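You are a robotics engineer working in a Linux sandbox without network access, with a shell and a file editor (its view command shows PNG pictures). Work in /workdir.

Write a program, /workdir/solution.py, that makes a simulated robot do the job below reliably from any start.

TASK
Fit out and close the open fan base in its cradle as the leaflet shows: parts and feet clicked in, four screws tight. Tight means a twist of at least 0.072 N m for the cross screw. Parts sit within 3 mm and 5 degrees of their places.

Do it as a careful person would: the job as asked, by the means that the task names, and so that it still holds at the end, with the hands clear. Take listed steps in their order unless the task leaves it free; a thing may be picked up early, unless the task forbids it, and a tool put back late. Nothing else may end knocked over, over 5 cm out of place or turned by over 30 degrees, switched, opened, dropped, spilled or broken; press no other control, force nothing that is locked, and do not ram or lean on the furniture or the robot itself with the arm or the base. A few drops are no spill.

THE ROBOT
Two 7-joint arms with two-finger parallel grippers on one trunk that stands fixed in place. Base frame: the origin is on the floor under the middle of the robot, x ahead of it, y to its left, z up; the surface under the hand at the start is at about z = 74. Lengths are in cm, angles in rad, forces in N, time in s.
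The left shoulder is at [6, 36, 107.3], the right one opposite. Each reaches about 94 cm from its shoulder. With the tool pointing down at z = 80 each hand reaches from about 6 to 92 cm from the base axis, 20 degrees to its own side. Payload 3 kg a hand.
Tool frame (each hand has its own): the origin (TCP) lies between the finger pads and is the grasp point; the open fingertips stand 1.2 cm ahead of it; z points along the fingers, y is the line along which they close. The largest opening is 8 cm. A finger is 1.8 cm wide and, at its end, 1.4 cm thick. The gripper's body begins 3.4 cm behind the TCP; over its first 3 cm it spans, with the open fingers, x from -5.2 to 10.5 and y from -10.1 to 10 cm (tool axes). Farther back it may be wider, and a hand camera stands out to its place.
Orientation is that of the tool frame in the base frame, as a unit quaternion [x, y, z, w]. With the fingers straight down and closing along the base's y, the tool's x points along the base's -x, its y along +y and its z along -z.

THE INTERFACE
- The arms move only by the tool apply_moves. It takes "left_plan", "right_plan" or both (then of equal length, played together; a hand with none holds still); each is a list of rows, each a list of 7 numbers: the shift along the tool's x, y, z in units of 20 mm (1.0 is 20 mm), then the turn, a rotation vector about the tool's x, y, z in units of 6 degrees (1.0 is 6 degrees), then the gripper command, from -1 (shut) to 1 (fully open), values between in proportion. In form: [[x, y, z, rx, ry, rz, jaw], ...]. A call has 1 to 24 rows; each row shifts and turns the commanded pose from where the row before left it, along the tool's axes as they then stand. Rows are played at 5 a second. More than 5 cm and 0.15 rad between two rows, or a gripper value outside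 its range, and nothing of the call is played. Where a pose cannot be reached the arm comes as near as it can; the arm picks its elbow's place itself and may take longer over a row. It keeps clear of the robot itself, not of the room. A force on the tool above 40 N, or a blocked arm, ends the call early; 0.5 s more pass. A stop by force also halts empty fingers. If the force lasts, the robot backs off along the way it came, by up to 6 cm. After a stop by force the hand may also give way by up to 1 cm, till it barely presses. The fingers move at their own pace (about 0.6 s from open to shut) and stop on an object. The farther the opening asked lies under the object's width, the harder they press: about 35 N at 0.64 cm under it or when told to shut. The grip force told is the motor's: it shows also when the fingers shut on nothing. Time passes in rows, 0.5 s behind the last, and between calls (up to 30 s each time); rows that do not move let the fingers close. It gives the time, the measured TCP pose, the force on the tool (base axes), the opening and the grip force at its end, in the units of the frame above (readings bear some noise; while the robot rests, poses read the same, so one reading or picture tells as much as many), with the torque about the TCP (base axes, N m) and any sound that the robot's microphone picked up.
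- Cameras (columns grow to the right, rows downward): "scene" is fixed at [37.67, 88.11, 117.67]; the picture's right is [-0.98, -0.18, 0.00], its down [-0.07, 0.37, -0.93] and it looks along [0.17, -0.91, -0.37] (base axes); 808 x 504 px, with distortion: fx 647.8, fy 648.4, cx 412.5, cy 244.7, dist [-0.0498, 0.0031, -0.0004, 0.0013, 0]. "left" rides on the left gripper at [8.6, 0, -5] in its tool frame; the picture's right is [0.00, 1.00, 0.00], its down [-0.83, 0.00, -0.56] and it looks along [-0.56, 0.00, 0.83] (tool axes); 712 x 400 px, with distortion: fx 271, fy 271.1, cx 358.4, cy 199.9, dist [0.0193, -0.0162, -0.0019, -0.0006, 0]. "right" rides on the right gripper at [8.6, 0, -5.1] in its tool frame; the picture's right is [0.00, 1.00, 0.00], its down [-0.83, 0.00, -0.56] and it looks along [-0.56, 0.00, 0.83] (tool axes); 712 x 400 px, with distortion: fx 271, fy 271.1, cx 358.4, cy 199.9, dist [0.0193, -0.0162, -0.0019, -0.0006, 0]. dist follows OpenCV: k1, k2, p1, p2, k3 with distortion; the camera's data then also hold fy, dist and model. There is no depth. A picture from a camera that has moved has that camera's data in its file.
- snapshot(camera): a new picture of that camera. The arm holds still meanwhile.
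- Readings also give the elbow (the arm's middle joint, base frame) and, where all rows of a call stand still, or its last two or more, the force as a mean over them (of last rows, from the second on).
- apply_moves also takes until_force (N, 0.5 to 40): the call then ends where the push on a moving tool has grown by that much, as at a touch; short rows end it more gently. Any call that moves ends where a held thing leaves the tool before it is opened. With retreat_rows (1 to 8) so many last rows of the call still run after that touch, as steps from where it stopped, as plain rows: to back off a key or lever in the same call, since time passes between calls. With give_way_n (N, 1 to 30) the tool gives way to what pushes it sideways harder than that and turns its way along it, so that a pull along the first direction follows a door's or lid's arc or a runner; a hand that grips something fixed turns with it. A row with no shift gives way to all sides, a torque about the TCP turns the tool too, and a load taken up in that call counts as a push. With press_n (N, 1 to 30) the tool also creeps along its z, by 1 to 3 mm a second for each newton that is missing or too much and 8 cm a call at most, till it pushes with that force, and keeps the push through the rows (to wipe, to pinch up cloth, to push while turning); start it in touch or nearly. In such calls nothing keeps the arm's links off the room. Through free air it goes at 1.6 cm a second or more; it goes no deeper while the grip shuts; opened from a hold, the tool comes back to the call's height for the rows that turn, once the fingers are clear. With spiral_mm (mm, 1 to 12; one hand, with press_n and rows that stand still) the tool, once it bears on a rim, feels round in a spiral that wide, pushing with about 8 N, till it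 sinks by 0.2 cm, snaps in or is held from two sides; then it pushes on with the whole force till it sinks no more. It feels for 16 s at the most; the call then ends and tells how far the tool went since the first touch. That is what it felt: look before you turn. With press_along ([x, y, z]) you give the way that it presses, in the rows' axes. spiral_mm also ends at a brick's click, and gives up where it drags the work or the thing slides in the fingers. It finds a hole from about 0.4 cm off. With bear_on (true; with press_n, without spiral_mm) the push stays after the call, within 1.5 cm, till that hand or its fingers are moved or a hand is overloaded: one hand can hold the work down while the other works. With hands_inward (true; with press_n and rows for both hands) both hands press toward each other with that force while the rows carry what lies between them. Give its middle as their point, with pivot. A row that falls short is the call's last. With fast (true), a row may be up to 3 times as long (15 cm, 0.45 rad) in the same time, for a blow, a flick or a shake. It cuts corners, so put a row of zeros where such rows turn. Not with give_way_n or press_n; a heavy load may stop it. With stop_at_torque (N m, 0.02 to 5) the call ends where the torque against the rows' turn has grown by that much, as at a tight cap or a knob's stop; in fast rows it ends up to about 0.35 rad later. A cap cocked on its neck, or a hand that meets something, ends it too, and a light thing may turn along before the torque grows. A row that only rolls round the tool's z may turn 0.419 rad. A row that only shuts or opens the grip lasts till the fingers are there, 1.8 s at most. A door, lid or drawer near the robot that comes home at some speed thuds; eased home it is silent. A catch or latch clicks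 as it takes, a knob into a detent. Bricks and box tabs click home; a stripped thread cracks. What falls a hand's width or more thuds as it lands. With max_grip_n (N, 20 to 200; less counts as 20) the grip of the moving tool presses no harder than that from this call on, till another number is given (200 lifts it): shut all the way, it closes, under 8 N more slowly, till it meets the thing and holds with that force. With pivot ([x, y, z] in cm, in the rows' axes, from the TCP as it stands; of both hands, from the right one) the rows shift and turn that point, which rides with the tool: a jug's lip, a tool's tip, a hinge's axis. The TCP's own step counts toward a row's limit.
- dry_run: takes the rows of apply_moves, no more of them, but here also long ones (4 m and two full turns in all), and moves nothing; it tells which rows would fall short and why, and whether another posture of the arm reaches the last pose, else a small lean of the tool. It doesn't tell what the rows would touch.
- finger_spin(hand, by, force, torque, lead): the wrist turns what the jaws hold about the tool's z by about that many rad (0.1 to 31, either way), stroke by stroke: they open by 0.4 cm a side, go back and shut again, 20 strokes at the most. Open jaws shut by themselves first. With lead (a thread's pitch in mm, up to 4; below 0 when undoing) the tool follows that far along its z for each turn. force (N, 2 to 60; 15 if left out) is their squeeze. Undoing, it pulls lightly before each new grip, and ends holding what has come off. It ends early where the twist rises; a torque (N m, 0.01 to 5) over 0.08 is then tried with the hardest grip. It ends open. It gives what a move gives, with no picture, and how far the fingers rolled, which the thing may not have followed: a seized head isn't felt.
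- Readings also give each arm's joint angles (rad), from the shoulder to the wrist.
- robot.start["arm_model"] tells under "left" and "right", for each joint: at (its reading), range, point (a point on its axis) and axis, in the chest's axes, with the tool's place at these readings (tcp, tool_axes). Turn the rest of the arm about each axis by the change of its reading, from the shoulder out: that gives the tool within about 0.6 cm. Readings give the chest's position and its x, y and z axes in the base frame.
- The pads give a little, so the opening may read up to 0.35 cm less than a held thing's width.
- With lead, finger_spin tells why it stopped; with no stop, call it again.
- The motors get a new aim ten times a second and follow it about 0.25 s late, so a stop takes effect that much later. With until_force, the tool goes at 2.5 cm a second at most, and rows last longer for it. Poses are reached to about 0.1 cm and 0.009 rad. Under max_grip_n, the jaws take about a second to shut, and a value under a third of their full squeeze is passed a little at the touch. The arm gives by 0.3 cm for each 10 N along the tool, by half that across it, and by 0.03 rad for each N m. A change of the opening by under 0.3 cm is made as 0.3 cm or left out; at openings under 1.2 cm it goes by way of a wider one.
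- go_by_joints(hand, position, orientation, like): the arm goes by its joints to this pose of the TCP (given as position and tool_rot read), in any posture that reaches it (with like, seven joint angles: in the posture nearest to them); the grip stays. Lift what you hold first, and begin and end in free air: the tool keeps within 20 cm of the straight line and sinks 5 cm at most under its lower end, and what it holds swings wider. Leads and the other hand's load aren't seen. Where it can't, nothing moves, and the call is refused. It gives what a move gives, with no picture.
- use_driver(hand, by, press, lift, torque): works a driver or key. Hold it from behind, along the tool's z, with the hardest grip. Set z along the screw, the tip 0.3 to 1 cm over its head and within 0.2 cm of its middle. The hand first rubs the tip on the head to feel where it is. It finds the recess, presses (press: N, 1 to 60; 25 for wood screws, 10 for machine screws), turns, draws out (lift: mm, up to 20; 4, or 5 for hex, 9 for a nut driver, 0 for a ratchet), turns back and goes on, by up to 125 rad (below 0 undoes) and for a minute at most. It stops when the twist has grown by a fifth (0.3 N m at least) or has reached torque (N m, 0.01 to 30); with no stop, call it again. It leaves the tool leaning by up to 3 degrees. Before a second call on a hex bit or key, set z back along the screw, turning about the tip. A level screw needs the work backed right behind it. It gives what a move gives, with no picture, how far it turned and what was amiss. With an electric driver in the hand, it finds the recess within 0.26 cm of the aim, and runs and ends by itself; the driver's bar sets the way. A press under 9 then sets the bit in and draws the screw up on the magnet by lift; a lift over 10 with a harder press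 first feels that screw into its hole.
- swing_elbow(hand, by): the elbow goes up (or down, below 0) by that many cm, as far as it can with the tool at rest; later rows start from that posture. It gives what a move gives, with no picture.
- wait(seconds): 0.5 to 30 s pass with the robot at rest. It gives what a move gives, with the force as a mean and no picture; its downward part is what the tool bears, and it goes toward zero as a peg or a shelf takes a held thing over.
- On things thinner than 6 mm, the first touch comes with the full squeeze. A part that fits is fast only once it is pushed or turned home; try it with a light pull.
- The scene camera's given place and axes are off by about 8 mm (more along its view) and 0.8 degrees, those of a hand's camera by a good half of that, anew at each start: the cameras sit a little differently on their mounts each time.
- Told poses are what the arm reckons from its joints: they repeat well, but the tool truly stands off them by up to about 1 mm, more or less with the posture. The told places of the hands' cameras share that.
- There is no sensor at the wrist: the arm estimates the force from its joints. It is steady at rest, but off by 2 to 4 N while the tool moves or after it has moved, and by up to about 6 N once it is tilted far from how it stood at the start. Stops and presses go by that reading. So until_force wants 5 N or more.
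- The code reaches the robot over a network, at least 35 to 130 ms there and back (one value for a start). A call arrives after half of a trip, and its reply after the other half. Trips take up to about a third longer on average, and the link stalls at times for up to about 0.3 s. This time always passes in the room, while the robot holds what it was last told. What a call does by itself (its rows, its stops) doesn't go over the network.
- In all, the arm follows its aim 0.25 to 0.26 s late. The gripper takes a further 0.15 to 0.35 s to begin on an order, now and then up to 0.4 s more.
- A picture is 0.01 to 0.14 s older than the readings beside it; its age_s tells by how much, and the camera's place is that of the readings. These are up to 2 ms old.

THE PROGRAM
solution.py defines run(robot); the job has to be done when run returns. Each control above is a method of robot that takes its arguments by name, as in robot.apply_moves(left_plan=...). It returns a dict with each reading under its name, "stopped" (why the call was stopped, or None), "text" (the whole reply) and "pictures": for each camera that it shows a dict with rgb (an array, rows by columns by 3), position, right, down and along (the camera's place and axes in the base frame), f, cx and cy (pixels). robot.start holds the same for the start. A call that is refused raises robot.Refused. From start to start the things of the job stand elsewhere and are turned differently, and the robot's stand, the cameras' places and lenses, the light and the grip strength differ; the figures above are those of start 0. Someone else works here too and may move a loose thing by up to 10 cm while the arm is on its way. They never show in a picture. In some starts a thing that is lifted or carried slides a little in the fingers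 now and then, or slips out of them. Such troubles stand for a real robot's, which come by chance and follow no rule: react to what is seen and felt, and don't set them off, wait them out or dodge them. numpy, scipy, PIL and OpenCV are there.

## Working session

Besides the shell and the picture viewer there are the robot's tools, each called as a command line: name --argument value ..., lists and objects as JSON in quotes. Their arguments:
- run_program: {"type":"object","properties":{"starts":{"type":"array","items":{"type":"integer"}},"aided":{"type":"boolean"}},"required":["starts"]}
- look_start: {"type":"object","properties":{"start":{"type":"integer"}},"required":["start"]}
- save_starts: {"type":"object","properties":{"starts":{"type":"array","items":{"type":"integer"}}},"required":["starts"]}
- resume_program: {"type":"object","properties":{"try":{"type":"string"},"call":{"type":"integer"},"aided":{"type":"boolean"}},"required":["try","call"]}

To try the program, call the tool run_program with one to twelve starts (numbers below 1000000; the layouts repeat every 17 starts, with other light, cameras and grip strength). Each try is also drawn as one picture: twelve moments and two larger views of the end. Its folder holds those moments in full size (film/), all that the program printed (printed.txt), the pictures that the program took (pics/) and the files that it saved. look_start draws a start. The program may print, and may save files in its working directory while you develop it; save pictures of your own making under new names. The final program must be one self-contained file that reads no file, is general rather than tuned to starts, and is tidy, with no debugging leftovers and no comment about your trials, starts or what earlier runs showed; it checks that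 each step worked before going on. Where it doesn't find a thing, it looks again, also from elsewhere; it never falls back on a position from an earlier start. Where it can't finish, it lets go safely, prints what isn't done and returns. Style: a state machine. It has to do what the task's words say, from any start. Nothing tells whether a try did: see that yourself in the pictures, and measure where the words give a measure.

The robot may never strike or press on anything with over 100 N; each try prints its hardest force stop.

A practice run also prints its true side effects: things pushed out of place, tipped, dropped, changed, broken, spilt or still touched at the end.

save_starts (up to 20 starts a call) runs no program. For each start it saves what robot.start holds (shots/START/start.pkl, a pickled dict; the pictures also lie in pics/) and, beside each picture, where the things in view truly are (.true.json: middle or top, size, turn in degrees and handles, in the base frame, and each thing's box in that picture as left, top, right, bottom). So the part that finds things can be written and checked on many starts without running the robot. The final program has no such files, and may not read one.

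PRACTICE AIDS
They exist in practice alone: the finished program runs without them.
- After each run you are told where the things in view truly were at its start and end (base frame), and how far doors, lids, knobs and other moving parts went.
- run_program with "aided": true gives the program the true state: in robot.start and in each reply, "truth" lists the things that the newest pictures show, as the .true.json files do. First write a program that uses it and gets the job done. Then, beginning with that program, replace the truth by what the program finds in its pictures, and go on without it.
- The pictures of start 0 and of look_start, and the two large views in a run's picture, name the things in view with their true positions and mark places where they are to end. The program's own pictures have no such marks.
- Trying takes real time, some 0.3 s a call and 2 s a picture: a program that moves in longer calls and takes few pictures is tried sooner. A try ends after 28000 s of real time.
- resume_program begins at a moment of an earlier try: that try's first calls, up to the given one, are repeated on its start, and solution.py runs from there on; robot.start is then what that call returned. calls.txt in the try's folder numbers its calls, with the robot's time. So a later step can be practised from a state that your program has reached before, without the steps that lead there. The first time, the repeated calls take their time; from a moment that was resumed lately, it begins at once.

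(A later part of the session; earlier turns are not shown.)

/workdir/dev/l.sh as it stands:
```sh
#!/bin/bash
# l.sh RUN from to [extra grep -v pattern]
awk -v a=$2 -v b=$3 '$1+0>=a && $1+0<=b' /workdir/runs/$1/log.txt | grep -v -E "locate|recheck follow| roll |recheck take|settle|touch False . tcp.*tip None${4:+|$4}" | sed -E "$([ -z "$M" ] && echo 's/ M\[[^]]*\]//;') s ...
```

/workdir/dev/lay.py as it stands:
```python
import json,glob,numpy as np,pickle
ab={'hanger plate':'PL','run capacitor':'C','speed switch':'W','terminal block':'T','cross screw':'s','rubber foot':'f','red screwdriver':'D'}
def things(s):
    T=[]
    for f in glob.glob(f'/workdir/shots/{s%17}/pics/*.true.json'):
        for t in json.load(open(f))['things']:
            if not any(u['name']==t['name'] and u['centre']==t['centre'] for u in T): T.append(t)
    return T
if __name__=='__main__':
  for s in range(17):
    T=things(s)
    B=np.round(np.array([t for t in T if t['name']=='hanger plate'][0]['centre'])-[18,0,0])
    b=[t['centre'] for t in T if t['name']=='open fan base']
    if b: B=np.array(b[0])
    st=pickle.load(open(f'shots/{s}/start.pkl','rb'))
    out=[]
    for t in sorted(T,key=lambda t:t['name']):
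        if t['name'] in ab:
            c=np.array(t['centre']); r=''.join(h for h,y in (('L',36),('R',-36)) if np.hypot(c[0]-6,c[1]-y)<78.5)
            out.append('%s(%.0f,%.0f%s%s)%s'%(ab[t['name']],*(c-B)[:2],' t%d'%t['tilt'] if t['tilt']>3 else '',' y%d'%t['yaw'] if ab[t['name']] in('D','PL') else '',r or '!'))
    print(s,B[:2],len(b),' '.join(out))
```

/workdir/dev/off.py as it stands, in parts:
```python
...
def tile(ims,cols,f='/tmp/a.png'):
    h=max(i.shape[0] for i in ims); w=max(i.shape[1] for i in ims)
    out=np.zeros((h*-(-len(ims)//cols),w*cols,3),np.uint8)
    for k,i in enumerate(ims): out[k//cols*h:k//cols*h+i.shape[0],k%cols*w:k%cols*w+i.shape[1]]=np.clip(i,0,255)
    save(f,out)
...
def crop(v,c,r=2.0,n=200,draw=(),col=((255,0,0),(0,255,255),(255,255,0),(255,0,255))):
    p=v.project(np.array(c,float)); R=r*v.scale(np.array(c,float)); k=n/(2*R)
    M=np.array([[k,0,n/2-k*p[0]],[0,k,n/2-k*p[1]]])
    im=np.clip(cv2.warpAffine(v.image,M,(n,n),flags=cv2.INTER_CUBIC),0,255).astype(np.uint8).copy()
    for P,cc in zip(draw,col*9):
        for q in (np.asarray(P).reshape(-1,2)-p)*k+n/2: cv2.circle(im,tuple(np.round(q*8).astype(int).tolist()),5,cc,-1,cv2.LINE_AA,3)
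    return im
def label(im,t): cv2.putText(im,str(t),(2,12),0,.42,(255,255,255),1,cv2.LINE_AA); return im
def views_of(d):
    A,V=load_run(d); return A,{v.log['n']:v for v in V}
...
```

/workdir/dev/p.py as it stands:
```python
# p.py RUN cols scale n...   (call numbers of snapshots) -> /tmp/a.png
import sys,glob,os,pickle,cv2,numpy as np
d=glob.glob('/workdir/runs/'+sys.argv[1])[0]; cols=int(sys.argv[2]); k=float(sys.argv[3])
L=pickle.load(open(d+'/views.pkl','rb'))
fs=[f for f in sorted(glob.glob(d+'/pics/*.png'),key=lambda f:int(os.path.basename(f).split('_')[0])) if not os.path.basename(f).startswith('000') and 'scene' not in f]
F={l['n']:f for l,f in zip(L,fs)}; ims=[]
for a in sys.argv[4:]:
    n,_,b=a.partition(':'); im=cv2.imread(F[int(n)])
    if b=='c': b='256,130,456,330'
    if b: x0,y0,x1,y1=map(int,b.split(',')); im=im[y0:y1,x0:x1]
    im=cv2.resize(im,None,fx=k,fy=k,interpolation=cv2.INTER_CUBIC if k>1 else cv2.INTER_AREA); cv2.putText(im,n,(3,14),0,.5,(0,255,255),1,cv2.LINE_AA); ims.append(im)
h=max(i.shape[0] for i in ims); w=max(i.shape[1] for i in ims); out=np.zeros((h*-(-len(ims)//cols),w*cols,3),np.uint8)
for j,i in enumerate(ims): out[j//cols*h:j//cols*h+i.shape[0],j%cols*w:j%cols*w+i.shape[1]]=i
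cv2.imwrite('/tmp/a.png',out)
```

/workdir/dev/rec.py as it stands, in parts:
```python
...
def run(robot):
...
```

run_program --starts '[18,20,21,26,28,32]'

```text
start 18: the program ran to its end; ended at 832 s after 494 calls; force stops 0; side effects: none; picture: runs/029_start18/film.png
truly, at the start (base frame, cm): hanger plate middle [76.7, -7.1, 74.6], turned -91.0 degrees; run capacitor middle [67.0, 9.8, 74.9], turned -90.0 degrees; speed switch middle [49.8, 14.7, 75.0], turned -2.0 degrees; terminal block middle [44.1, 6.5, 74.9], turned -25.0 degrees; cross screw middle [49.3, -1.3, 74.8], turned 39.0 degrees; cross screw middle [73.3, -26.0, 74.8], turned 65.0 degrees; cross screw middle [81.1, -5.2, 74.9], turned 117.0 degrees; cross screw middle [77.9, -0.9, 74.9], turned -123.0 degrees; rubber foot middle [71.2, -14.5, 75.0], turned -143.0 degrees; rubber foot middle [49.1, -18.1, 74.9], turned 90.0 degrees; rubber foot middle [43.9, -27.0, 75.0], turned -114.0 degrees; solder tube middle [61.0, 32.4, 87.2], turned -90.0 degrees; fuse tube middle [61.0, 39.2, 86.2], turned -90.0 degrees; red screwdriver middle [62.1, -39.4, 75.5], turned 13.0 degrees; round capacitor middle [61.0, 46.0, 86.9], turned -90.0 degrees; open fan base middle [59.0, -9.0, 77.5], turned -90.0 degrees
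truly, at the end (base frame, cm): hanger plate middle [55.1, -7.3, 80.5], turned -112.0 degrees; run capacitor middle [67.0, 9.8, 74.9], turned -90.0 degrees; speed switch middle [49.8, 14.7, 75.0], turned -2.0 degrees; terminal block middle [44.1, 6.5, 74.9], turned -25.0 degrees; cross screw middle [49.3, -1.3, 74.8], turned 39.0 degrees; cross screw middle [73.3, -26.0, 74.8], turned 65.0 degrees; cross screw middle [61.5, -28.2, 76.0], turned -172.0 degrees; cross screw middle [65.5, -28.3, 76.0], turned 162.0 degrees; rubber foot middle [37.4, 0.1, 74.9], turned 79.0 degrees; rubber foot middle [49.1, -18.1, 74.9], turned 90.0 degrees; rubber foot middle [58.2, 0.4, 80.5], turned -134.0 degrees; checked towel middle [41.1, 59.5, 83.6], its own corners [[27.1, 41.6, 83.6], [55.0, 41.8, 83.6], [54.4, 77.2, 83.6], [27.4, 77.3, 83.6]], 99% lying open; oil bottle middle [61.0, 52.8, 89.0], turned -90.0 degrees; round capacitor middle [61.0, 46.0, 86.9], turned -90.0 degrees; copper wire reel middle [61.0, 59.1, 86.0], turned -90.0 degrees; fuse tube middle [61.0, 39.2, 86.2], turned -90.0 degrees
fit_foot: the foot did not go into its hole
fit_foot: the foot sits too deep in the fingers
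fit_foot: the foot sits too deep in the fingers
fit_foot: the foot sits too deep in the fingers
fit_foot: the foot sits too deep in the fingers
fit_foot: the foot sits too deep in the fingers
Not done: a foot is not in; a foot is not in
END 2 ['tight', 'tight', 'tight', 'tight'] t 831

start 20: the program ran to its end; ended at 882 s after 560 calls; force stops 0; side effects: none; picture: runs/029_start20/film.png
truly, at the start (base frame, cm): hanger plate middle [77.2, 1.0, 74.6], turned -88.0 degrees; run capacitor middle [49.4, 23.2, 74.9], turned -66.0 degrees; speed switch middle [43.5, 14.4, 75.0], turned -166.0 degrees; terminal block middle [60.3, 19.3, 74.9], turned 118.0 degrees; cross screw middle [73.2, 3.4, 74.9], turned -87.0 degrees; cross screw middle [72.6, -11.8, 74.8], turned -178.0 degrees; cross screw middle [45.4, -2.3, 74.8], turned 74.0 degrees; cross screw middle [75.3, 11.4, 74.9], turned -91.0 degrees; rubber foot middle [59.6, -14.7, 74.9], turned 0.0 degrees; rubber foot middle [69.1, -14.3, 74.9], turned 93.0 degrees; rubber foot middle [48.5, -13.6, 75.0], turned -135.0 degrees; red screwdriver middle [66.6, -28.9, 75.5], turned 31.0 degrees; solder tube middle [61.0, 42.4, 87.2], turned -90.0 degrees; sleeve bush middle [58.5, -41.5, 74.7], turned -90.0 degrees; felt ring middle [52.5, -41.5, 74.7], turned -90.0 degrees; shaft spacer middle [64.5, -41.5, 74.6], turned -90.0 degrees
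truly, at the end (base frame, cm): hanger plate middle [56.5, 2.0, 80.5], turned -101.0 degrees; run capacitor middle [49.4, 23.2, 74.9], turned -66.0 degrees; speed switch middle [43.5, 14.4, 75.0], turned -166.0 degrees; cross screw middle [61.6, -18.3, 76.0], turned -91.0 degrees; cross screw middle [72.6, -11.8, 74.8], turned -178.0 degrees; cross screw middle [45.4, -2.3, 74.8], turned 74.0 degrees; cross screw middle [53.6, -18.3, 76.0], turned -93.0 degrees; rubber foot middle [43.7, 2.2, 75.0], turned 33.0 degrees; rubber foot middle [69.1, -14.3, 74.9], turned 93.0 degrees; rubber foot middle [58.1, 10.1, 80.5], turned -144.0 degrees; checked towel middle [41.1, 69.5, 83.6], its own corners [[27.0, 51.7, 83.6], [55.0, 51.8, 83.6], [54.3, 87.2, 83.6], [27.4, 87.4, 83.6]], 99% lying open; fuse tube middle [61.0, 49.2, 86.2], turned -90.0 degrees; solder tube middle [61.0, 42.4, 87.2], turned -90.0 degrees; round capacitor middle [61.0, 56.0, 86.9], turned -90.0 degrees; oil bottle middle [61.0, 62.8, 89.0], turned -90.0 degrees; studded end shield middle [55.0, -52.0, 78.1], turned -84.0 degrees
fit_plate: the plate slipped from the fingers
fit_foot: the foot did not go into its hole
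fit_foot: the foot sits too deep in the fingers
fit_foot: the foot sits too deep in the fingers
fit_foot: the foot sits too deep in the fingers
fit_foot: the foot sits too deep in the fingers
fit_foot: the foot sits too deep in the fingers
put_back: the foot slipped from the fingers
Not done: a foot is not in; a foot is not in
END 2 ['tight', 'tight', 'tight', 'tight'] t 880

start 21: the program ran to its end; ended at 1144 s after 733 calls; force stops 1, the hardest at 40 N; side effects: none; picture: runs/029_start21/film.png
truly, at the start (base frame, cm): hanger plate middle [77.2, 1.0, 74.6], turned -88.0 degrees; run capacitor middle [41.6, -8.4, 74.9], turned 157.0 degrees; speed switch middle [42.1, 19.4, 75.0], turned 78.0 degrees; terminal block middle [54.7, 26.2, 74.9], turned -119.0 degrees; cross screw middle [43.7, -1.6, 74.8], turned -75.0 degrees; cross screw middle [78.1, -15.8, 74.8], turned -125.0 degrees; cross screw middle [60.5, -13.9, 74.3], turned 10.0 degrees; cross screw middle [78.2, 3.5, 74.9], turned -76.0 degrees; rubber foot middle [54.3, -15.2, 75.2], turned 135.0 degrees; rubber foot middle [46.6, -8.1, 74.9], turned -164.0 degrees; rubber foot middle [69.9, -16.2, 75.0], turned -104.0 degrees; open fan base middle [59.0, 1.0, 77.5], turned -90.0 degrees; solder tube middle [61.0, 42.4, 87.2], turned -90.0 degrees; red screwdriver middle [74.0, -29.9, 75.5], turned -10.0 degrees; sleeve bush middle [58.5, -41.5, 74.7], turned -90.0 degrees; felt ring middle [52.5, -41.5, 74.7], turned -90.0 degrees
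truly, at the end (base frame, cm): hanger plate middle [59.8, 1.7, 80.5], turned -83.0 degrees; run capacitor middle [41.6, -8.4, 74.9], turned 157.0 degrees; speed switch middle [42.1, 19.4, 75.0], turned 78.0 degrees; terminal block middle [54.7, 26.2, 74.9], turned -119.0 degrees; cross screw middle [43.7, -1.6, 74.8], turned -75.0 degrees; cross screw middle [78.1, -15.8, 74.8], turned -125.0 degrees; cross screw middle [60.5, -13.9, 74.3], turned 10.0 degrees; cross screw middle [61.6, -18.3, 76.0], turned -34.0 degrees; rubber foot middle [64.1, -3.3, 80.5], turned -33.0 degrees; rubber foot middle [56.9, -4.2, 80.5], turned -53.0 degrees; rubber foot middle [58.7, 9.9, 80.5], turned -98.0 degrees; studded end shield middle [55.0, -52.0, 78.1], turned -84.0 degrees; felt ring middle [52.5, -41.5, 74.7], turned -90.0 degrees; sleeve bush middle [58.5, -41.5, 74.7], turned -90.0 degrees; shaft spacer middle [64.5, -41.5, 74.6], turned -90.0 degrees; wound stator middle [67.5, -52.0, 75.9], turned -95.0 degrees
fit_foot: the foot did not go into its hole
fit_foot: the foot slipped from the fingers
fit_foot: the foot slipped from the fingers
fit_foot: the foot did not go into its hole
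Done: parts, plate and feet are in and the screws are tight.
END 4 ['tight', 'tight', 'tight', 'tight'] t 1143

start 26: the program ran to its end; ended at 882 s after 603 calls; force stops 0; side effects: none; picture: runs/029_start26/film.png
truly, at the start (base frame, cm): hanger plate middle [81.5, -4.7, 74.6], turned -87.0 degrees; run capacitor middle [45.4, -10.5, 74.9], turned -88.0 degrees; speed switch middle [47.3, 19.4, 75.0], turned 18.0 degrees; terminal block middle [65.6, 15.0, 74.9], turned -118.0 degrees; cross screw middle [80.1, -14.9, 74.9], turned -49.0 degrees; cross screw middle [53.6, 5.0, 74.8], turned -170.0 degrees; cross screw middle [75.4, -8.5, 74.8], turned 88.0 degrees; cross screw middle [82.2, 5.5, 74.9], turned -13.0 degrees; rubber foot middle [66.8, -18.9, 75.0], turned 3.0 degrees; rubber foot middle [53.9, -22.9, 75.0], turned 73.0 degrees; rubber foot middle [78.5, -8.6, 75.1], turned 76.0 degrees; solder tube middle [66.0, 37.4, 87.2], turned -90.0 degrees; fuse tube middle [66.0, 44.2, 86.2], turned -90.0 degrees; red screwdriver middle [67.8, -37.1, 75.5], turned 0.0 degrees; open fan base middle [64.0, -4.0, 77.5], turned -90.0 degrees; felt ring middle [57.5, -46.5, 74.7], turned -90.0 degrees
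truly, at the end (base frame, cm): hanger plate middle [63.5, -3.4, 80.5], turned -92.0 degrees; run capacitor middle [45.4, -10.5, 74.9], turned -88.0 degrees; speed switch middle [47.3, 19.4, 75.0], turned 18.0 degrees; terminal block middle [65.6, 15.0, 74.9], turned -118.0 degrees; cross screw middle [66.5, -23.3, 76.0], turned -53.0 degrees; cross screw middle [53.6, 5.0, 74.8], turned -170.0 degrees; cross screw middle [62.5, -23.3, 76.0], turned 90.0 degrees; cross screw middle [58.5, -23.2, 76.0], turned -15.0 degrees; rubber foot middle [59.8, -8.8, 80.5], turned -108.0 degrees; rubber foot middle [67.0, -9.0, 80.3], turned 72.0 degrees; rubber foot middle [63.8, 4.9, 80.5], turned 76.0 degrees; checked towel middle [46.1, 64.5, 83.6], its own corners [[32.0, 46.7, 83.6], [60.0, 46.8, 83.6], [59.3, 82.2, 83.6], [32.4, 82.4, 83.6]], 99% lying open; round capacitor middle [66.0, 51.0, 86.9], turned -90.0 degrees; oil bottle middle [66.0, 57.8, 89.0], turned -90.0 degrees; fuse tube middle [66.0, 44.2, 86.2], turned -90.0 degrees; solder tube middle [66.0, 37.4, 87.2], turned -90.0 degrees
fit_foot: the fingers did not get hold of the foot
fit_foot: the foot is not where it was
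fit_foot: the foot did not go into its hole
Done: parts, plate and feet are in and the screws are tight.
END 4 ['tight', 'tight', 'tight', 'tight'] t 881

start 28: the program ran to its end; ended at 716 s after 479 calls; force stops 1, the hardest at 40 N; side effects: none; picture: runs/029_start28/film.png
truly, at the start (base frame, cm): hanger plate middle [82.3, 11.4, 74.6], turned -89.0 degrees; run capacitor middle [49.7, 9.5, 74.9], turned -60.0 degrees; speed switch middle [63.2, 31.8, 75.0], turned 169.0 degrees; terminal block middle [51.3, 30.3, 74.9], turned 113.0 degrees; cross screw middle [76.4, 10.7, 74.9], turned -48.0 degrees; cross screw middle [48.2, -5.0, 74.8], turned 36.0 degrees; cross screw middle [53.8, -9.0, 74.8], turned -122.0 degrees; cross screw middle [87.0, 7.4, 74.9], turned -128.0 degrees; rubber foot middle [63.4, -16.8, 74.9], turned -102.0 degrees; rubber foot middle [79.3, 7.1, 75.1], turned 52.0 degrees; rubber foot middle [81.4, -9.2, 75.0], turned 72.0 degrees; solder tube middle [66.0, 52.4, 87.2], turned -90.0 degrees; felt ring middle [57.5, -31.5, 74.7], turned -90.0 degrees; red screwdriver middle [68.9, -22.5, 75.5], turned -20.0 degrees; sleeve bush middle [63.5, -31.5, 74.7], turned -90.0 degrees; shaft spacer middle [69.5, -31.5, 74.6], turned -90.0 degrees
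truly, at the end (base frame, cm): hanger plate middle [64.5, 10.7, 80.5], turned -85.0 degrees; run capacitor middle [49.7, 9.5, 74.9], turned -60.0 degrees; speed switch middle [63.2, 31.8, 75.0], turned 169.0 degrees; terminal block middle [51.3, 30.3, 74.9], turned 113.0 degrees; cross screw middle [58.4, -8.3, 76.0], turned -51.0 degrees; cross screw middle [51.6, 0.7, 74.3], turned 8.0 degrees; cross screw middle [53.8, -9.0, 74.8], turned -122.0 degrees; cross screw middle [62.4, -8.3, 76.0], turned -100.0 degrees; rubber foot middle [68.6, 5.6, 80.5], turned -170.0 degrees; rubber foot middle [63.7, 19.0, 80.3], turned 58.0 degrees; rubber foot middle [61.4, 4.9, 80.4], turned 57.0 degrees; solder tube middle [66.0, 52.4, 87.2], turned -90.0 degrees; fuse tube middle [66.0, 59.2, 86.2], turned -90.0 degrees; round capacitor middle [66.0, 66.0, 86.9], turned -90.0 degrees; checked towel middle [46.1, 79.5, 83.6], its own corners [[32.0, 61.7, 83.6], [60.0, 61.8, 83.6], [59.3, 97.2, 83.6], [32.4, 97.4, 83.6]], 99% lying open; studded end shield middle [60.0, -42.0, 78.1], turned -84.0 degrees
tighten: the screwdriver did not meet the bench
fit_foot: the foot did not go into its hole
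Done: parts, plate and feet are in and the screws are tight.
END 4 ['tight', 'tight', 'tight', 'tight'] t 715

start 32: the program ran to its end; ended at 1203 s after 748 calls; force stops 1, the hardest at 46 N; side effects: none; picture: runs/029_start32/film.png
truly, at the start (base frame, cm): hanger plate middle [76.8, 4.9, 74.6], turned -92.0 degrees; run capacitor middle [42.2, 4.7, 74.9], turned 173.0 degrees; speed switch middle [51.0, 14.5, 75.0], turned -34.0 degrees; terminal block middle [62.0, 22.3, 74.9], turned 167.0 degrees; cross screw middle [44.1, -0.7, 74.8], turned -25.0 degrees; cross screw middle [76.8, -2.0, 74.9], turned -31.0 degrees; cross screw middle [74.6, -6.8, 74.8], turned -17.0 degrees; cross screw middle [74.9, 4.3, 74.9], turned -115.0 degrees; rubber foot middle [79.0, -19.4, 75.0], turned 171.0 degrees; rubber foot middle [68.9, -17.4, 74.9], turned 117.0 degrees; rubber foot middle [44.3, -19.8, 75.0], turned -96.0 degrees; red screwdriver middle [63.3, -35.1, 75.5], turned -13.0 degrees; solder tube middle [61.0, 37.4, 87.2], turned -90.0 degrees; open fan base middle [59.0, -4.0, 77.5], turned -90.0 degrees; sleeve bush middle [58.5, -46.5, 74.7], turned -90.0 degrees; fuse tube middle [61.0, 44.2, 86.2], turned -90.0 degrees
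truly, at the end (base frame, cm): hanger plate middle [31.9, -0.6, 74.7], turned 77.0 degrees; run capacitor middle [25.8, -11.2, 74.9], turned 134.0 degrees; speed switch middle [51.0, 14.5, 75.0], turned -34.0 degrees; terminal block middle [62.0, 22.3, 74.9], turned 167.0 degrees; cross screw middle [44.0, 1.0, 74.3], turned 101.0 degrees; cross screw middle [65.5, -23.3, 76.0], turned -46.0 degrees; cross screw middle [61.4, -23.2, 76.0], turned -15.0 degrees; cross screw middle [53.5, -23.3, 76.0], turned -120.0 degrees; rubber foot middle [32.4, -25.0, 75.2], turned -100.0 degrees; rubber foot middle [26.8, -24.4, 75.3], turned -109.0 degrees; rubber foot middle [30.0, -8.7, 75.2], turned 85.0 degrees; solder tube middle [61.0, 37.4, 87.2], turned -90.0 degrees; felt ring middle [52.5, -46.5, 74.7], turned -90.0 degrees; studded end shield middle [55.0, -57.0, 78.1], turned -84.0 degrees; sleeve bush middle [58.5, -46.5, 74.7], turned -90.0 degrees; open fan base middle [26.4, -28.1, 76.3], turned -4.0 degrees
fit_foot: the foot did not go into its hole
fit_foot: the foot sits too deep in the fingers
fit_foot: the foot is not where it was
search: the left arm stopped: stopped in row 5 (left hand): the force on the tool passed its limit at 46 N (the readings are from after the stop); the commanded pose is now the measured one
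search: not found: foot
search: not found: foot
search: not found: foot
search: not found: foot
search: not found: foot
Not done: a foot is not in
END 3 ['tight', 'tight', 'tight', 'tight'] t 1202
```

```bash
cd /workdir/dev; r=029_start18; a=$(grep "STATE take_driver" ../runs/$r/log.txt | head -1 | cut -d' ' -f1); b=$(grep "TROUBLE the foot did" ../runs/$r/log.txt | head -1 | cut -d' ' -f1); ./l.sh $r $a $((b-95)) "base|elbow" | cut -c1-165
```

```text
156 recheck fit_plate [154, 156] plate 0.88 d [0.01 0.04 -0.02] [58.96 -8.98 79.77] r[0.1 -0.2 -0.2]
156 STATE take_driver cpu 27
162 inspect screwdriver True [60.94 -39.74 75.4] r[-78.9 -0.5 88.] tilt 88
172 took screwdriver 3.25 [-6.28 0. -0.06] z[93. 0.]
172 STATE tighten cpu 29
172 swivel (array([54.53, -24.85, 74.]), np.float64(-89.85042310805346)) to 0
175 load 0.77 [-6.28 0. -0.06] z[93. 0.] -> [-6.28 0.03 -0.13] z[93.2 0.1] 
178 touch True r tcp [54.45 -25.24 91.73] tip [54.55 -24.96 74.26] F[2.1 1. 0.4] w3.25
185 load 0.65 [-0.08 0.03 6.59] z[0. 0.1] -> [-0.17 -0.02 6.02] z[-0.5 0.1] SLID
185 STATE tighten cpu 30
185 STATE return_driver cpu 30
185 swivel (array([54.56, -35.25, 74.]), np.float64(-89.85042310805348)) to -83
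187 load 0.80 [-0.17 -0.02 6.02] z[-0.5 0.1] -> [-0.24 -0.02 6.08] z[1.7 0.4] 
189 touch True r tcp [54.63 -34.97 91.73] tip [54.59 -34.95 74.45] F[-1.2 -0.4 -0.4] w3.13
195 load 0.83 [-5.75 -0.02 0.94] z[83. 0.4] -> [-5.94 -0.04 0.75] z[83.5 0.3] SLID
195 STATE return_driver cpu 31
199 touch True r tcp [54.73 -41.22 75.96] tip [71.26 -38.03 72.49] F[-2.2 -1.1 3.2] w3.13
201 STATE fit_foot cpu 31
207 inspect foot True [43.94 -26.97 75.14] r[-1.9 0. 0.] tilt 0
207 plan fill_hole l cost 2.9 lean 0 spin 0 pick [43.94 -26.97 76.04] [-2. -0. 0.] open 2.8 hold [0. 0. 0.9] -> [58.9 -0.7 79.2] [0. 0. 0.] tilt 0
218 took foot 1.58 [0.05 0. 0.88] z[0. 0.]
220 touch True l tcp [60.45 -0.67 81.77] tip [60.41 -0.67 79.74] F[0. -0.3 0.9] w1.64
223 load 0.67 [0.05 -0. 0.87] z[0. 0.] -> [-0.09 -0. 0.87] z[-0.1 -0.] 
223 spot 223 eye [0.11 -0.01 0.]
225 touch True l tcp [59.02 -0.75 81.39] tip [59.11 -0.75 79.37] F[-0.1 -0.9 1.5] w1.64
225 offer [59.07 -0.73 79.75] sunk 0.38
226 ! ['heard: snap'] None
226 press None l tcp [59.12 -0.8 81.23] tip [59.22 -0.81 79.21] F[-4.7 3.3 26.2] w1.64
227 press None l tcp [59.03 -0.74 81.23] tip [59.13 -0.74 79.21] F[1.3 -0.7 2.9] w1.64
229 STATE fit_foot cpu 34
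235 inspect foot True [37.6 -0.29 74.81] r[-77.5 0.1 91.9] tilt 92
235 plan fill_hole None
235 plan shift l cost 9.5 lean -93 spin 90 pick [37.47 -0.32 75.5] [12. -1. 0.] open 2.8 hold [-0.15 0. 0.69] -> [38. -0.1 74.] [0. -50. 0.] tilt 43
244 took foot 1.58 [-0.28 0. 0.62] z[93. 0.]
246 touch True l tcp [37.58 -0.15 75.63] tip [38.07 -0.14 74.18] F[0.6 -0.3 1.1] w1.58
248 STATE fit_foot cpu 44
254 inspect foot True [37.54 -0.12 75.01] r[-91.1 0.5 31.9] tilt 32
254 plan fill_hole l cost 3.9 lean 0 spin 270 pick [37.15 -0.12 75.83] [-181. -32. -1.] open 2.8 hold [-0.1 0. 0.9] -> [62.6 -14.5 79.2] [-180. 0. 0.] tilt 0
263 took foot 1.58 [-0. 0. 1.] z[0. -0.]
265 touch True l tcp [62.49 -13.13 81.95] tip [62.48 -13.13 79.8] F[-0.9 0.5 0.1] w1.58
268 load 0.64 [-0. -0. 1.05] z[0. -0.] -> [-0.03 -0.02 1.05] z[-0. -0.] 
268 spot 268 eye [-0.04 0.01 0.]
273 touch True l tcp [62.57 -14.63 81.6] tip [62.56 -14.61 79.4] F[-0.7 -1.6 0.3] w1.67
273 offer [62.5 -14.55 79.75] sunk 0.35
274 press None l tcp [62.99 -14.62 80.41] tip [62.99 -14.6 78.21] F[3.9 0.9 22.5] w1.67
275 press None l tcp [63.06 -14.63 80.] tip [63.06 -14.62 77.8] F[2.8 2.9 29.2] w1.67
276 press None l tcp [63.08 -14.48 80.02] tip [63.08 -14.46 77.82] F[9.8 -1.7 4.1] w1.67
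279 touch True l tcp [61.86 -14.12 81.61] tip [61.81 -14.14 79.41] F[0.3 -3.9 0.2] w1.67
282 load 0.56 [-0.03 -0.01 0.71] z[-0. -0.] -> [0.04 0.09 0.7] z[-12.1 4.9] 
282 spot 282 eye None
```

```bash
cd /workdir/dev; for s in 20 21 26 28 32; do r=029_start$s; echo == $s; a=$(grep "STATE take_driver" ../runs/$r/log.txt | head -1 | cut -d' ' -f1); b=$(grep "STATE fit_foot" ../runs/$r/log.txt | head -1 | cut -d' ' -f1); ./l.sh $r $((a+1)) $b "base|elbow|STATE|inspect|took" | sed 's/np.float64//; s/array//' | cut -c1-135; done
```

```text
== 20
205 swivel (([54.58, -25.2 , 74.]), (90.13785234696738)) to 0
208 load 0.80 [-6.24 0. 0.26] z[90. -0.] -> [-6.24 0.05 0.25] z[90.1 -0.1] 
210 touch True r tcp [54.69 -24.9 91.95] tip [54.65 -25.17 74.51] F[0.8 -2.3 -3.] w3.27
217 load 0.81 [-0.04 0.05 6.54] z[0. -0.1] -> [-0.26 -0.01 6.35] z[1.9 0.2] SLID
217 swivel (([54.56, -14.8 , 74.]), (90.13785234696736)) to -80
219 load 0.78 [-0.26 -0.01 6.35] z[1.9 0.2] -> [-0.26 0.01 6.35] z[1.9 0.1] 
221 touch True r tcp [54.6 -14.92 92.01] tip [54.61 -15.02 74.46] F[-1. 0.9 0.3] w3.15
227 load 0.67 [-5.97 0.01 1.29] z[80. 0.1] -> [-6. 0.01 1.18] z[79.4 0.] 
230 touch True r tcp [60.09 -32.6 76.02] tip [74.55 -24.06 71.82] F[-2. -1.8 3.9] w3.15
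== 21
133 swivel (([64.52, -14.82, 74.]), (-90.00342705192803)) to 0
136 load 0.80 [-6.25 0. 0.6] z[87. -0.] -> [-6.25 0.04 0.55] z[87.1 -0.] 
138 touch True r tcp [64.68 -15.02 91.78] tip [64.61 -14.89 74.3] F[-0.3 0.1 -0.6] w3.28
144 load 0.65 [-0.07 0.04 6.56] z[-0. -0.] -> [-0.23 -0. 6.09] z[1. 0.2] SLID
144 swivel (([54.52, -25.21, 74.]), (-90.00342705192804)) to -77
146 load 0.80 [-0.23 -0. 6.09] z[1. 0.2] -> [-0.33 -0.01 6.2] z[2.2 0.4] 
149 touch True r tcp [54.65 -25.17 91.8] tip [54.58 -25.19 74.39] F[0. -1.4 -0.2] w3.14
155 load 0.74 [-5.78 -0.01 1.53] z[77. 0.4] -> [-5.79 -0.02 1.5] z[76.7 0.4] 
158 touch True r tcp [66.65 -29.13 75.93] tip [83.02 -32.93 72.35] F[-0.3 0.2 2.2] w3.14
== 26
236 swivel (([59.58, -19.81, 74.]), (-89.86329150415267)) to 0
239 load 0.74 [-6.27 0. 0.25] z[90. -0.] -> [-6.27 0.01 0.22] z[90.3 0.] 
241 touch True r tcp [59.63 -20.03 91.71] tip [59.64 -19.73 74.24] F[-0.5 4.9 5.6] w3.27
248 load 0.68 [-0.06 0.01 6.57] z[0. 0.] -> [-0.03 0. 5.89] z[-0.8 0.1] SLID
248 swivel (([59.61, -30.21, 74.]), (-89.86329150415271)) to -80
250 load 0.65 [-0.03 0. 5.89] z[-0.8 0.1] -> [-0.02 -0. 5.89] z[-0.7 0.2] 
253 touch True r tcp [59.66 -30.01 91.68] tip [59.59 -30.21 74.59] F[-1.3 2.3 0.4] w3.15
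259 load 0.78 [-5.52 -0. 1.18] z[80. 0.2] -> [-5.75 -0.02 1.03] z[80.8 0.3] SLID
262 touch True r tcp [60.46 -37.16 75.98] tip [77.19 -37.12 72.74] F[-0.5 2. 1.9] w3.15
== 28
164 swivel (([59.05, 26.51, 74.]), (-90.03620455818862)) to 0
167 load 0.82 [-5.65 0. 2.6] z[72. -0.] -> [-5.12 0.01 3.49] z[64.7 -0.] SLID
169 touch True l tcp [59.2 25.52 93.06] tip [59.2 26.41 75.73] F[2.5 0.8 2.1] w3.33
169 TROUBLE the screwdriver did not meet the bench ['l tcp [59.2 25.52 93.06] tip [59.2 26.41 75.73] F[2.5 0.8 2.1] w3.33']
170 swivel (([59.05, 26.51, 74.]), (-90.03620455818862)) to 0
172 load 0.81 [-5.12 0.01 3.49] z[64.7 -0.] -> [-5.27 0.04 2.93] z[68.7 -0.] SLID
174 touch True l tcp [59.01 25.67 91.87] tip [58.93 26.49 74.7] F[2.1 0.8 1.4] w3.33
180 load 0.73 [0.53 0.04 6.16] z[0. -0.] -> [0.28 0.04 6.56] z[1.3 -0.2] SLID
180 swivel (([59.05, 26.51, 74.]), (89.96379544181141)) to -62
183 load 0.70 [0.28 0.04 6.56] z[1.3 -0.2] -> [0.29 0.05 6.56] z[1.3 -0.3] 
185 touch True l tcp [59.16 26.97 92.32] tip [59.12 26.56 74.57] F[0.6 2. 1.3] w3.28
190 load 0.77 [-5.32 0.05 3.62] z[62. -0.3] -> [-5.33 -0.02 3.6] z[62. -0.4] 
193 touch True l tcp [62.01 -19.48 76.54] tip [78.58 -23.9 72.56] F[-0.6 2. 1.5] w3.28
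== 32
199 swivel (([54.36, -19.76, 74.]), (-90.1511045636155)) to 0
202 load 0.82 [-6.25 -0. -0.13] z[93. -0.] -> [-6.25 0.03 -0.08] z[93.2 0.] 
204 touch True r tcp [54.24 -20.07 91.87] tip [54.25 -19.74 74.42] F[-1.5 1.9 -1.7] w3.28
211 load 0.67 [-0.04 0.03 6.57] z[-0. 0.] -> [-0.27 0. 6.22] z[-0.5 0.1] SLID
211 swivel (([54.33, -30.16, 74.]), (-90.15110456361546)) to -83
213 load 0.73 [-0.27 0. 6.22] z[-0.5 0.1] -> [-0.17 0. 6.23] z[0.6 0.2] 
216 touch True r tcp [54.34 -29.86 91.74] tip [54.3 -30.04 74.31] F[2.3 1. 0.8] w3.16
222 load 0.83 [-5.9 0. 0.91] z[83. 0.2] -> [-5.93 -0.03 0.71] z[82.6 0.1] SLID
226 touch True r tcp [56.03 -34.02 75.76] tip [72.33 -37.76 71.89] F[1. -1.5 -0.2] w3.16
```

```bash
cd /workdir/dev; for s in 20 21 26 28 32; do r=029_start$s; echo == $s; b=$(grep "STATE fit_foot" ../runs/$r/log.txt | head -1 | cut -d' ' -f1); ./l.sh $r $b 999 "base|elbow|STATE|touch|press|load|spot|offer|fill_hole None|found" | awk '/did not go into|too deep/{c++} c<2' | sed 's/; the commanded.*//; s/hold \[[^]]*\]//; s/TROUBLE\(.*\) \[.[lr] tcp.*/TROUBLE\1/' | cut -c1-150 | head -36; done
```

```text
== 20
238 inspect foot True [48.52 -13.58 75.16] r[-0.6 0. 0.] tilt 0
238 plan fill_hole r cost 2.6 lean 0 spin 15 pick [48.52 -13.58 76.06] [14. -0. 0.] open 2.8  -> [58.9 9.3 79.2] [15. 0. 0.] tilt 0
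247 took foot 1.61 [0. 0. 0.89] z[0. 0.]
257 ! ['heard: snap'] None
266 inspect foot True [59.54 -14.45 74.81] r[-179. 0.4 91.8] tilt 92
266 plan shift r cost 19.3 lean 96 spin 270 pick [59.54 -14.35 75.5] [91. 4. -0.] open 2.8  -> [38. 1. 74.] [180. 1. 0.] tilt 95
275 took foot 1.61 [0.1 0. 0.73] z[-96. 0.]
285 inspect foot True [36.96 1.08 74.84] r[-91.6 -0.2 90.6] tilt 91
285 plan shift r cost 10.0 lean -90 spin 90 pick [36.8 1.09 75.54] [-2. 1. -0.] open 2.8  -> [38. 4. 74.] [0. -50. 0.] tilt 40
295 took foot 1.61 [-0.17 -0. 0.66] z[90. -0.]
305 inspect foot True [37.57 3.99 75.02] r[-88.4 -0.4 32.3] tilt 32
305 plan fill_hole r cost 3.9 lean 0 spin 270 pick [37.17 3.98 75.84] [182. -32. 1.] open 2.8  -> [62.5 -4.6 79.2] [180. 0. 0.] tilt 0
315 took foot 1.61 [-0.01 0. 0.91] z[0. -0.]
425 TROUBLE the foot did not go into its hole
436 inspect foot True [37.61 4.03 75.15] r[0. 0. 0.] tilt 0
436 plan fill_hole r cost 2.4 lean 0 spin 180 pick [37.61 4.03 76.05] [180. -0. 0.] open 2.8  -> [63. -4.4 79.2] [180. 0. 0.] tilt 0
445 took foot 1.61 [0.05 0. 0.91] z[0. 0.]
== 21
166 inspect foot True [69.93 -16.21 75.15] r[1.3 0. 0.] tilt 0
166 plan fill_hole r cost 2.0 lean 0 spin 0 pick [69.93 -16.21 76.05] [1. -0. 0.] open 2.8  -> [58.9 9.2 79.2] [0. 0. 0.] tilt 0
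175 took foot 1.58 [-0.01 0. 0.83] z[0. 0.]
186 ! ['heard: snap'] None
195 inspect foot True [54.35 -15.45 74.99] r[-3.4 0.2 142.5] tilt 142
195 plan shift r cost 23.7 lean -120 spin 90 pick [54.35 -15.41 75.85] [87. 22. 0.] open 2.8  -> [38. 4. 74.] [0. -10. 0.] tilt 110
205 took foot 1.58 [0.47 -0. 0.77] z[120. 0.]
215 inspect foot True [37.44 3.91 74.84] r[-91.5 -0.1 91.2] tilt 91
215 plan shift r cost 9.1 lean -93 spin 90 pick [37.31 3.91 75.54] [-2. -2. -0.] open 2.8  -> [38. 4. 74.] [0. -50. 0.] tilt 43
224 took foot 1.58 [-0.22 0. 0.58] z[93. -0.]
234 inspect foot True [37.52 4.06 75.02] r[-91.5 -0.9 33.3] tilt 33
234 plan fill_hole r cost 4.1 lean 0 spin 270 pick [37.2 4.08 75.89] [179. -33. 1.] open 2.8  -> [62.6 -4.6 79.2] [180. 0. 0.] tilt 0
244 took foot 1.58 [-0.2 0. 0.92] z[-0. 0.]
331 TROUBLE the foot did not go into its hole
342 inspect foot True [38.94 4.02 74.82] r[87.3 0.4 91.2] tilt 91
342 plan shift r cost 9.6 lean -90 spin 90 pick [39.11 4.02 75.51] [177. 1. 0.] open 2.8  -> [38. 4. 74.] [0. -50. 0.] tilt 40
350 took foot 1.57 [-0.14 0. 0.6] z[90. 0.]
351 ! [] stopped in row 24 (right hand): the held thing left the tool
351 TROUBLE the foot slipped from the fingers
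372 inspect foot True [39.69 5.62 75.01] r[-48.2 1.4 33.2] tilt 33
378 inspect foot True [39.68 5.63 75.02] r[-48.8 1.3 33.] tilt 33
378 plan fill_hole l cost 5.1 lean 0 spin 270 pick [39.45 5.4 75.89] [-140. -33. -2.] open 2.8  -> [55.6 -4.1 79.2] [-150. 0. 0.] tilt 0
389 ! [] stopped in row 1 (left hand): the force on the tool passed its limit at 40 N (the readings are from after the stop)
390 ! [] stopped in row 3 (left hand): the held thing left the tool
390 TROUBLE the foot slipped from the fingers
410 inspect foot True [45.11 7.49 74.81] r[173.3 -0.1 91.7] tilt 92
416 inspect foot True [45.13 7.49 74.83] r[173.4 -0. 91.] tilt 91
416 plan shift r cost 19.7 lean None spin 0 pick [45.08 7.36 75.32] [10. 0. 0.] open 3.5  -> [41. 10. 74.] [105. 0. 0.] tilt 91
427 took foot 1.81 [-0.13 0.12 0.43] z[-93.5 54.9]
437 inspect foot True [39.77 10.62 74.82] r[-74.9 0. 91.8] tilt 92
437 plan shift r cost 9.1 lean -93 spin 90 pick [39.64 10.58 75.52] [15. -1. 0.] open 2.8  -> [38. 4. 74.] [-0. -50. 0.] tilt 43
446 took foot 1.58 [-0.28 0. 0.66] z[93. -0.]
456 inspect foot True [37.55 4.09 75.02] r[-92.8 1. 33.3] tilt 33
456 plan fill_hole r cost 4.1 lean 0 spin 270 pick [37.22 4.09 75.89] [177. -33. -1.] open 2.8  -> [62.8 -3.5 79.2] [180. 0. 0.] tilt 0
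466 took foot 1.58 [-0.23 -0. 1.] z[-0. 0.]
== 26
270 inspect foot True [53.89 -22.91 75.17] r[-12.2 0. 0.] tilt 0
270 plan fill_hole r cost 2.5 lean 0 spin 15 pick [53.89 -22.91 76.07] [3. -0. 0.] open 2.8  -> [64. 4.2 79.2] [-0. 0. 0.] tilt 0
279 TROUBLE the fingers did not get hold of the foot
286 inspect foot False [53.89 -22.91 75.17] r[-12.2 0. 0.] tilt 0
286 TROUBLE the foot is not where it was
305 inspect foot True [47.06 -20.08 75.06] r[68.5 -0.4 32.7] tilt 33
311 inspect foot True [43. 7.77 75.16] r[0.1 0. 0.] tilt 0
311 plan fill_hole r cost 2.0 lean 0 spin 315 pick [43. 7.77 76.06] [-45. -0. 0.] open 2.8  -> [64. 4.2 79.2] [-45. 0. 0.] tilt 0
318 took foot 1.60 [-0.01 0. 0.85] z[0. 0.]
329 ! ['heard: snap'] None
338 inspect foot True [47.06 -20.09 75.05] r[66.4 -0.1 32.9] tilt 33
338 plan fill_hole r cost 3.3 lean 0 spin 270 pick [47.51 -20.29 75.81] [-24. -33. 0.] open 2.8  -> [67.6 -9.5 79.2] [-30. 0. 0.] tilt 0
347 took foot 1.60 [0.04 0. 0.95] z[-0. 0.]
374 ! ['heard: snap'] None
451 ! ['heard: pop'] stopped in row 8 (right hand): the force on the tool changed by as much as was asked
455 TROUBLE the foot did not go into its hole
466 inspect foot True [47.31 -20.29 75.08] r[63.6 -0.2 32.8] tilt 33
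466 plan fill_hole r cost 3.3 lean 0 spin 270 pick [47.74 -20.51 75.84] [-26. -33. 0.] open 2.8  -> [67.4 -9.2 79.2] [-30. 0. 0.] tilt 0
475 took foot 1.60 [0.04 0. 0.92] z[-0. 0.]
495 ! ['heard: snap'] None
504 inspect foot True [66.9 -19.21 74.91] r[1.9 0. 96.5] tilt 96
504 plan shift r cost 11.6 lean -90 spin 90 pick [66.91 -19.44 75.59] [92. 6. 0.] open 2.8  -> [43. -1.1 74.] [-0. -50. 0.] tilt 40
512 took foot 1.56 [-0.24 0. 0.54] z[90. 0.]
522 inspect foot True [42.52 -1.2 75.05] r[-80.3 0.7 32.8] tilt 33
522 plan fill_hole l cost 5.2 lean 3 spin 270 pick [42.05 -1.29 75.87] [-171. -30. -1.] open 2.8  -> [59.6 -8.8 79.2] [-165. 3. 0.] tilt 0
534 took foot 1.60 [-0.05 0. 0.89] z[-3. -0.]
598 ! ['heard: snap'] None
603 END ['plate', 'foot', 'foot', 'foot'] ['tight', 'tight', 'tight', 'tight']
== 28
201 inspect foot True [43. -9.85 75.12] r[-1.2 0. 0.] tilt 0
201 plan fill_hole l cost 1.9 lean 0 spin 330 pick [43. -9.85 76.02] [-31. -0. 0.] open 2.8  -> [64. 19.2 79.2] [-30. 0. 0.] tilt 0
210 took foot 1.62 [0.05 0. 0.92] z[0. 0.]
221 ! ['heard: snap'] None
231 inspect foot True [81.47 -9.19 75.16] r[1.5 0. 0.] tilt 0
231 plan fill_hole r cost 4.5 lean 9 spin 15 pick [81.63 -9.14 76.2] [17. 9. 0.] open 2.8  -> [67.7 5.5 79.2] [15. 9. 0.] tilt 0
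243 took foot 1.62 [0.28 0. 0.99] z[-9. 0.]
329 TROUBLE the foot did not go into its hole
340 inspect foot True [82.01 -9.01 75.08] r[103. 0.4 32.6] tilt 33
340 plan shift r cost 4.2 lean -45 spin 90 pick [82.09 -8.99 75.67] [193. -12. 0.] open 2.8  -> [43. 2. 74.] [180. -45. 0.] tilt 0
346 took foot 1.62 [-0.25 0. 0.62] z[45. 0.]
356 inspect foot True [43.11 2.01 75.16] r[-0.3 0. 0.] tilt 0
356 plan fill_hole r cost 2.3 lean 0 spin 180 pick [43.11 2.01 76.06] [180. -0. 0.] open 2.8  -> [61.1 5.3 79.2] [180. 0. 0.] tilt 0
364 ! [] stopped in row 1 (right hand): the force on the tool passed its limit at 40 N (the readings are from after the stop)
365 took foot 1.62 [-0.07 0. 0.86] z[0. 0.]
395 ! ['heard: snap'] None
404 inspect foot True [63.39 -16.81 74.64] r[4.6 0.6 179.7] tilt 179
404 plan shift l cost 28.0 lean -171 spin 285 pick [63.45 -16.52 75.66] [-100. 9. -1.] open 2.8  -> [43. 2. 74.] [-0. -50. 0.] tilt 121
416 took foot 1.62 [-0.06 0. 1.06] z[171. -0.]
426 inspect foot True [42.63 2.02 74.84] r[-86.2 -0.4 91.6] tilt 92
426 plan shift l cost 9.3 lean -93 spin 90 pick [42.49 2.02 75.53] [4. -1. -0.] open 2.8  -> [43. 2. 74.] [0. -50. 0.] tilt 43
435 took foot 1.62 [-0.15 0. 0.66] z[93. -0.]
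445 inspect foot True [42.51 1.97 75.04] r[-88.6 -0.7 32.4] tilt 32
445 plan fill_hole l cost 4.5 lean -3 spin 270 pick [42.05 1.97 75.88] [-178. -35. 1.] open 2.8  -> [68.4 5.8 79.2] [-180. -3. 0.] tilt 0
453 took foot 1.62 [-0.1 0. 0.9] z[3. -0.]
473 ! ['heard: snap'] None
479 END ['plate', 'foot', 'foot', 'foot'] ['tight', 'tight', 'tight', 'tight']
== 32
234 inspect foot True [44.31 -19.73 75.15] r[1.2 0. 0.] tilt 0
234 plan fill_hole l cost 2.9 lean 0 spin 0 pick [44.31 -19.73 76.05] [1. -0. 0.] open 2.8  -> [58.9 4.3 79.2] [0. 0. 0.] tilt 0
243 took foot 1.62 [0.03 0. 0.86] z[0. 0.]
254 ! ['heard: snap'] None
266 inspect foot True [79.02 -19.3 75.15] r[-0.9 0. 0.] tilt 0
266 plan fill_hole r cost 2.4 lean 0 spin 45 pick [79.02 -19.3 76.05] [44. -0. 0.] open 2.8  -> [55.4 -9.5 79.2] [30. 0. 0.] tilt 0
275 took foot 1.62 [0. 0. 0.8] z[0. 0.]
286 ! ['heard: snap'] None
295 inspect foot True [69.01 -17.31 75.06] r[89.8 -0.4 32.5] tilt 33
295 plan fill_hole r cost 4.1 lean 3 spin 270 pick [69.49 -17.32 75.89] [0. -30. 0.] open 2.8  -> [62.6 -9.5 79.2] [0. 3. 0.] tilt 0
304 took foot 1.62 [0.01 0. 0.96] z[-3. 0.]
396 TROUBLE the foot did not go into its hole
407 inspect foot True [69.14 -17.32 74.82] r[89.8 -0.7 90.4] tilt 90
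407 plan shift r cost 10.6 lean -87 spin 90 pick [69.34 -17.33 75.52] [180. 3. -1.] open 2.8  -> [40.9 -6.9 74.] [0. -44. 0.] tilt 43
417 took foot 1.62 [-0.25 0. 0.7] z[87. -0.]
428 inspect foot True [40.5 -6.99 75.02] r[-89.4 -0.6 32.5] tilt 33
428 plan fill_hole l cost 4.9 lean 0 spin 270 pick [40.1 -6.99 75.83] [-179. -32. 1.] open 2.8  -> [62.4 -9.4 79.2] [-180. 0. 0.] tilt 0
440 took foot 1.62 [-0.08 0. 0.99] z[0. -0.]
441 ! ['heard: pop'] None
```

```bash
cd /workdir/dev; f(){ awk -v a=$2 -v b=$3 '$1+0>=a && $1+0<=b' ../runs/$1/log.txt | sed -E 's/  */ /g; s/\[ /[/g; s/ \]/]/g; s/tip None //' | grep -v -E "locate|STATE|inspect" | cut -c1-200; echo; }; f 029_start26 270 279; f 029_start21 378 390; f 029_start28 356 366;  python3 p.py 029_start26 3 1 272:150,100,560,400 282:150,0,560,300 284:150,0,560,300; cp /tmp/a.png /tmp/b.png; grep -n "recheck take" ../runs/029_start28/log.txt | awk '$1+0>0' | cut -c1-60 | tail -5
```

```text
270 t430 plan fill_hole r cost 2.5 lean 0 spin 15 pick [53.89 -22.91 76.07] [3. -0. 0.] open 2.8 hold [0. 0. 0.9] -> [64. 4.2 79.2] [-0. 0. 0.] tilt 0
272 t437 recheck take [272] foot 0.35 d [-0.01 -0.02 0.] [53.88 -22.93 75.17] r[-12.2 -0. 0.]
276 t440 settle [53.89 -22.9 78.61] err [-0. 0.01 0.04] [2.8 -0. 0.]
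277 t444 touch False r tcp [53.84 -22.85 76.06] F[0.5 -0.2 0.2] M[0.14 0.08 0.08] w2.81
279 t447 TROUBLE the fingers did not get hold of the foot ['r tcp [53.84 -22.86 76.06] F[0.3 -0.4 0.3] M[0.16 0.07 0.1] w2.81']

378 t597 plan fill_hole l cost 5.1 lean 0 spin 270 pick [39.45 5.4 75.89] [-140. -33. -2.] open 2.8 hold [-0.2 0. 0.9] -> [55.6 -4.1 79.2] [-150. 0. 0.] tilt 0
380 t604 elbow [-4.7, -30.11, 137.61]
383 t611 recheck take [383] foot 0.59 d [0.06 0.02 -0.] [39.74 5.66 75.02] r[-48.8 1.3 33.]
387 t615 settle [39.53 5.53 78.35] err [0.02 0.1 -0.04] [-139.6 -33. -1.6]
388 t619 touch False l tcp [39.47 5.58 75.9] F[-2. 1.5 1.4] M[-0.23 -0.23 -0.11] w2.88
389 t620 ! [] stopped in row 1 (left hand): the force on the tool passed its limit at 40 N (the readings are from after the stop); the commanded pose is now the measured one
390 t621 ! [] stopped in row 3 (left hand): the held thing left the tool; the commanded pose is now the measured one
390 t621 TROUBLE the foot slipped from the fingers ['l tcp [39.45 5.6 76.48] tip [40.07 6.23 74.64] F[-1.2 0.9 0.2] M[-0.29 0.01 -0.07] w0.00']

356 t520 plan fill_hole r cost 2.3 lean 0 spin 180 pick [43.11 2.01 76.06] [180. -0. 0.] open 2.8 hold [0. 0. 0.9] -> [61.1 5.3 79.2] [180. 0. 0.] tilt 0
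358 t526 recheck take [358] foot 0.52 d [0.01 -0.02 -0.] [43.12 1.98 75.16] r[-0.3 -0. 0.]
362 t529 settle [43.11 1.95 78.59] err [-0.01 -0.03 0.03] [179.7 -0. -0.]
363 t532 touch False r tcp [43.19 1.92 76.02] F[-1.7 -1.7 1.4] M[0.08 -0.09 0.18] w2.82
364 t534 ! [] stopped in row 1 (right hand): the force on the tool passed its limit at 40 N (the readings are from after the stop); the commanded pose is now the measured one
365 t535 took foot 1.62 [-0.07 0. 0.86] z[0. 0.]

214:342 t496   recheck take [342] foot 0.40 d [ 0.07  0.04 -
223:358 t526   recheck take [358] foot 0.52 d [ 0.01 -0.02 -
260:409 t601   recheck take [409] foot 0.71 d [ 0.07 -0.02  
270:428 t638   recheck take [428] foot 0.69 d [-0.02 -0.03 -
279:448 t671   recheck take [448] foot 0.65 d [ 0.04 -0.01 -
```

```bash
cd /workdir/dev; cat > t30.py <<'E'
from off import *
ims=[]
for run,ns,c in(('029_start26',(266,270,272,282,286),[53.89,-22.91,75.17]),('029_start21',(378,383),[39.7,5.6,75]),('029_start28',(352,356,358),[43.11,2,75.16])):
    arms,V=views_of(run); ims+=[label(crop(V[n],c,3.5,260),run[-2:]+' %d'%n) for n in ns]
tile(ims,5)
E
python3 t30.py
```

```text
(no output)
```

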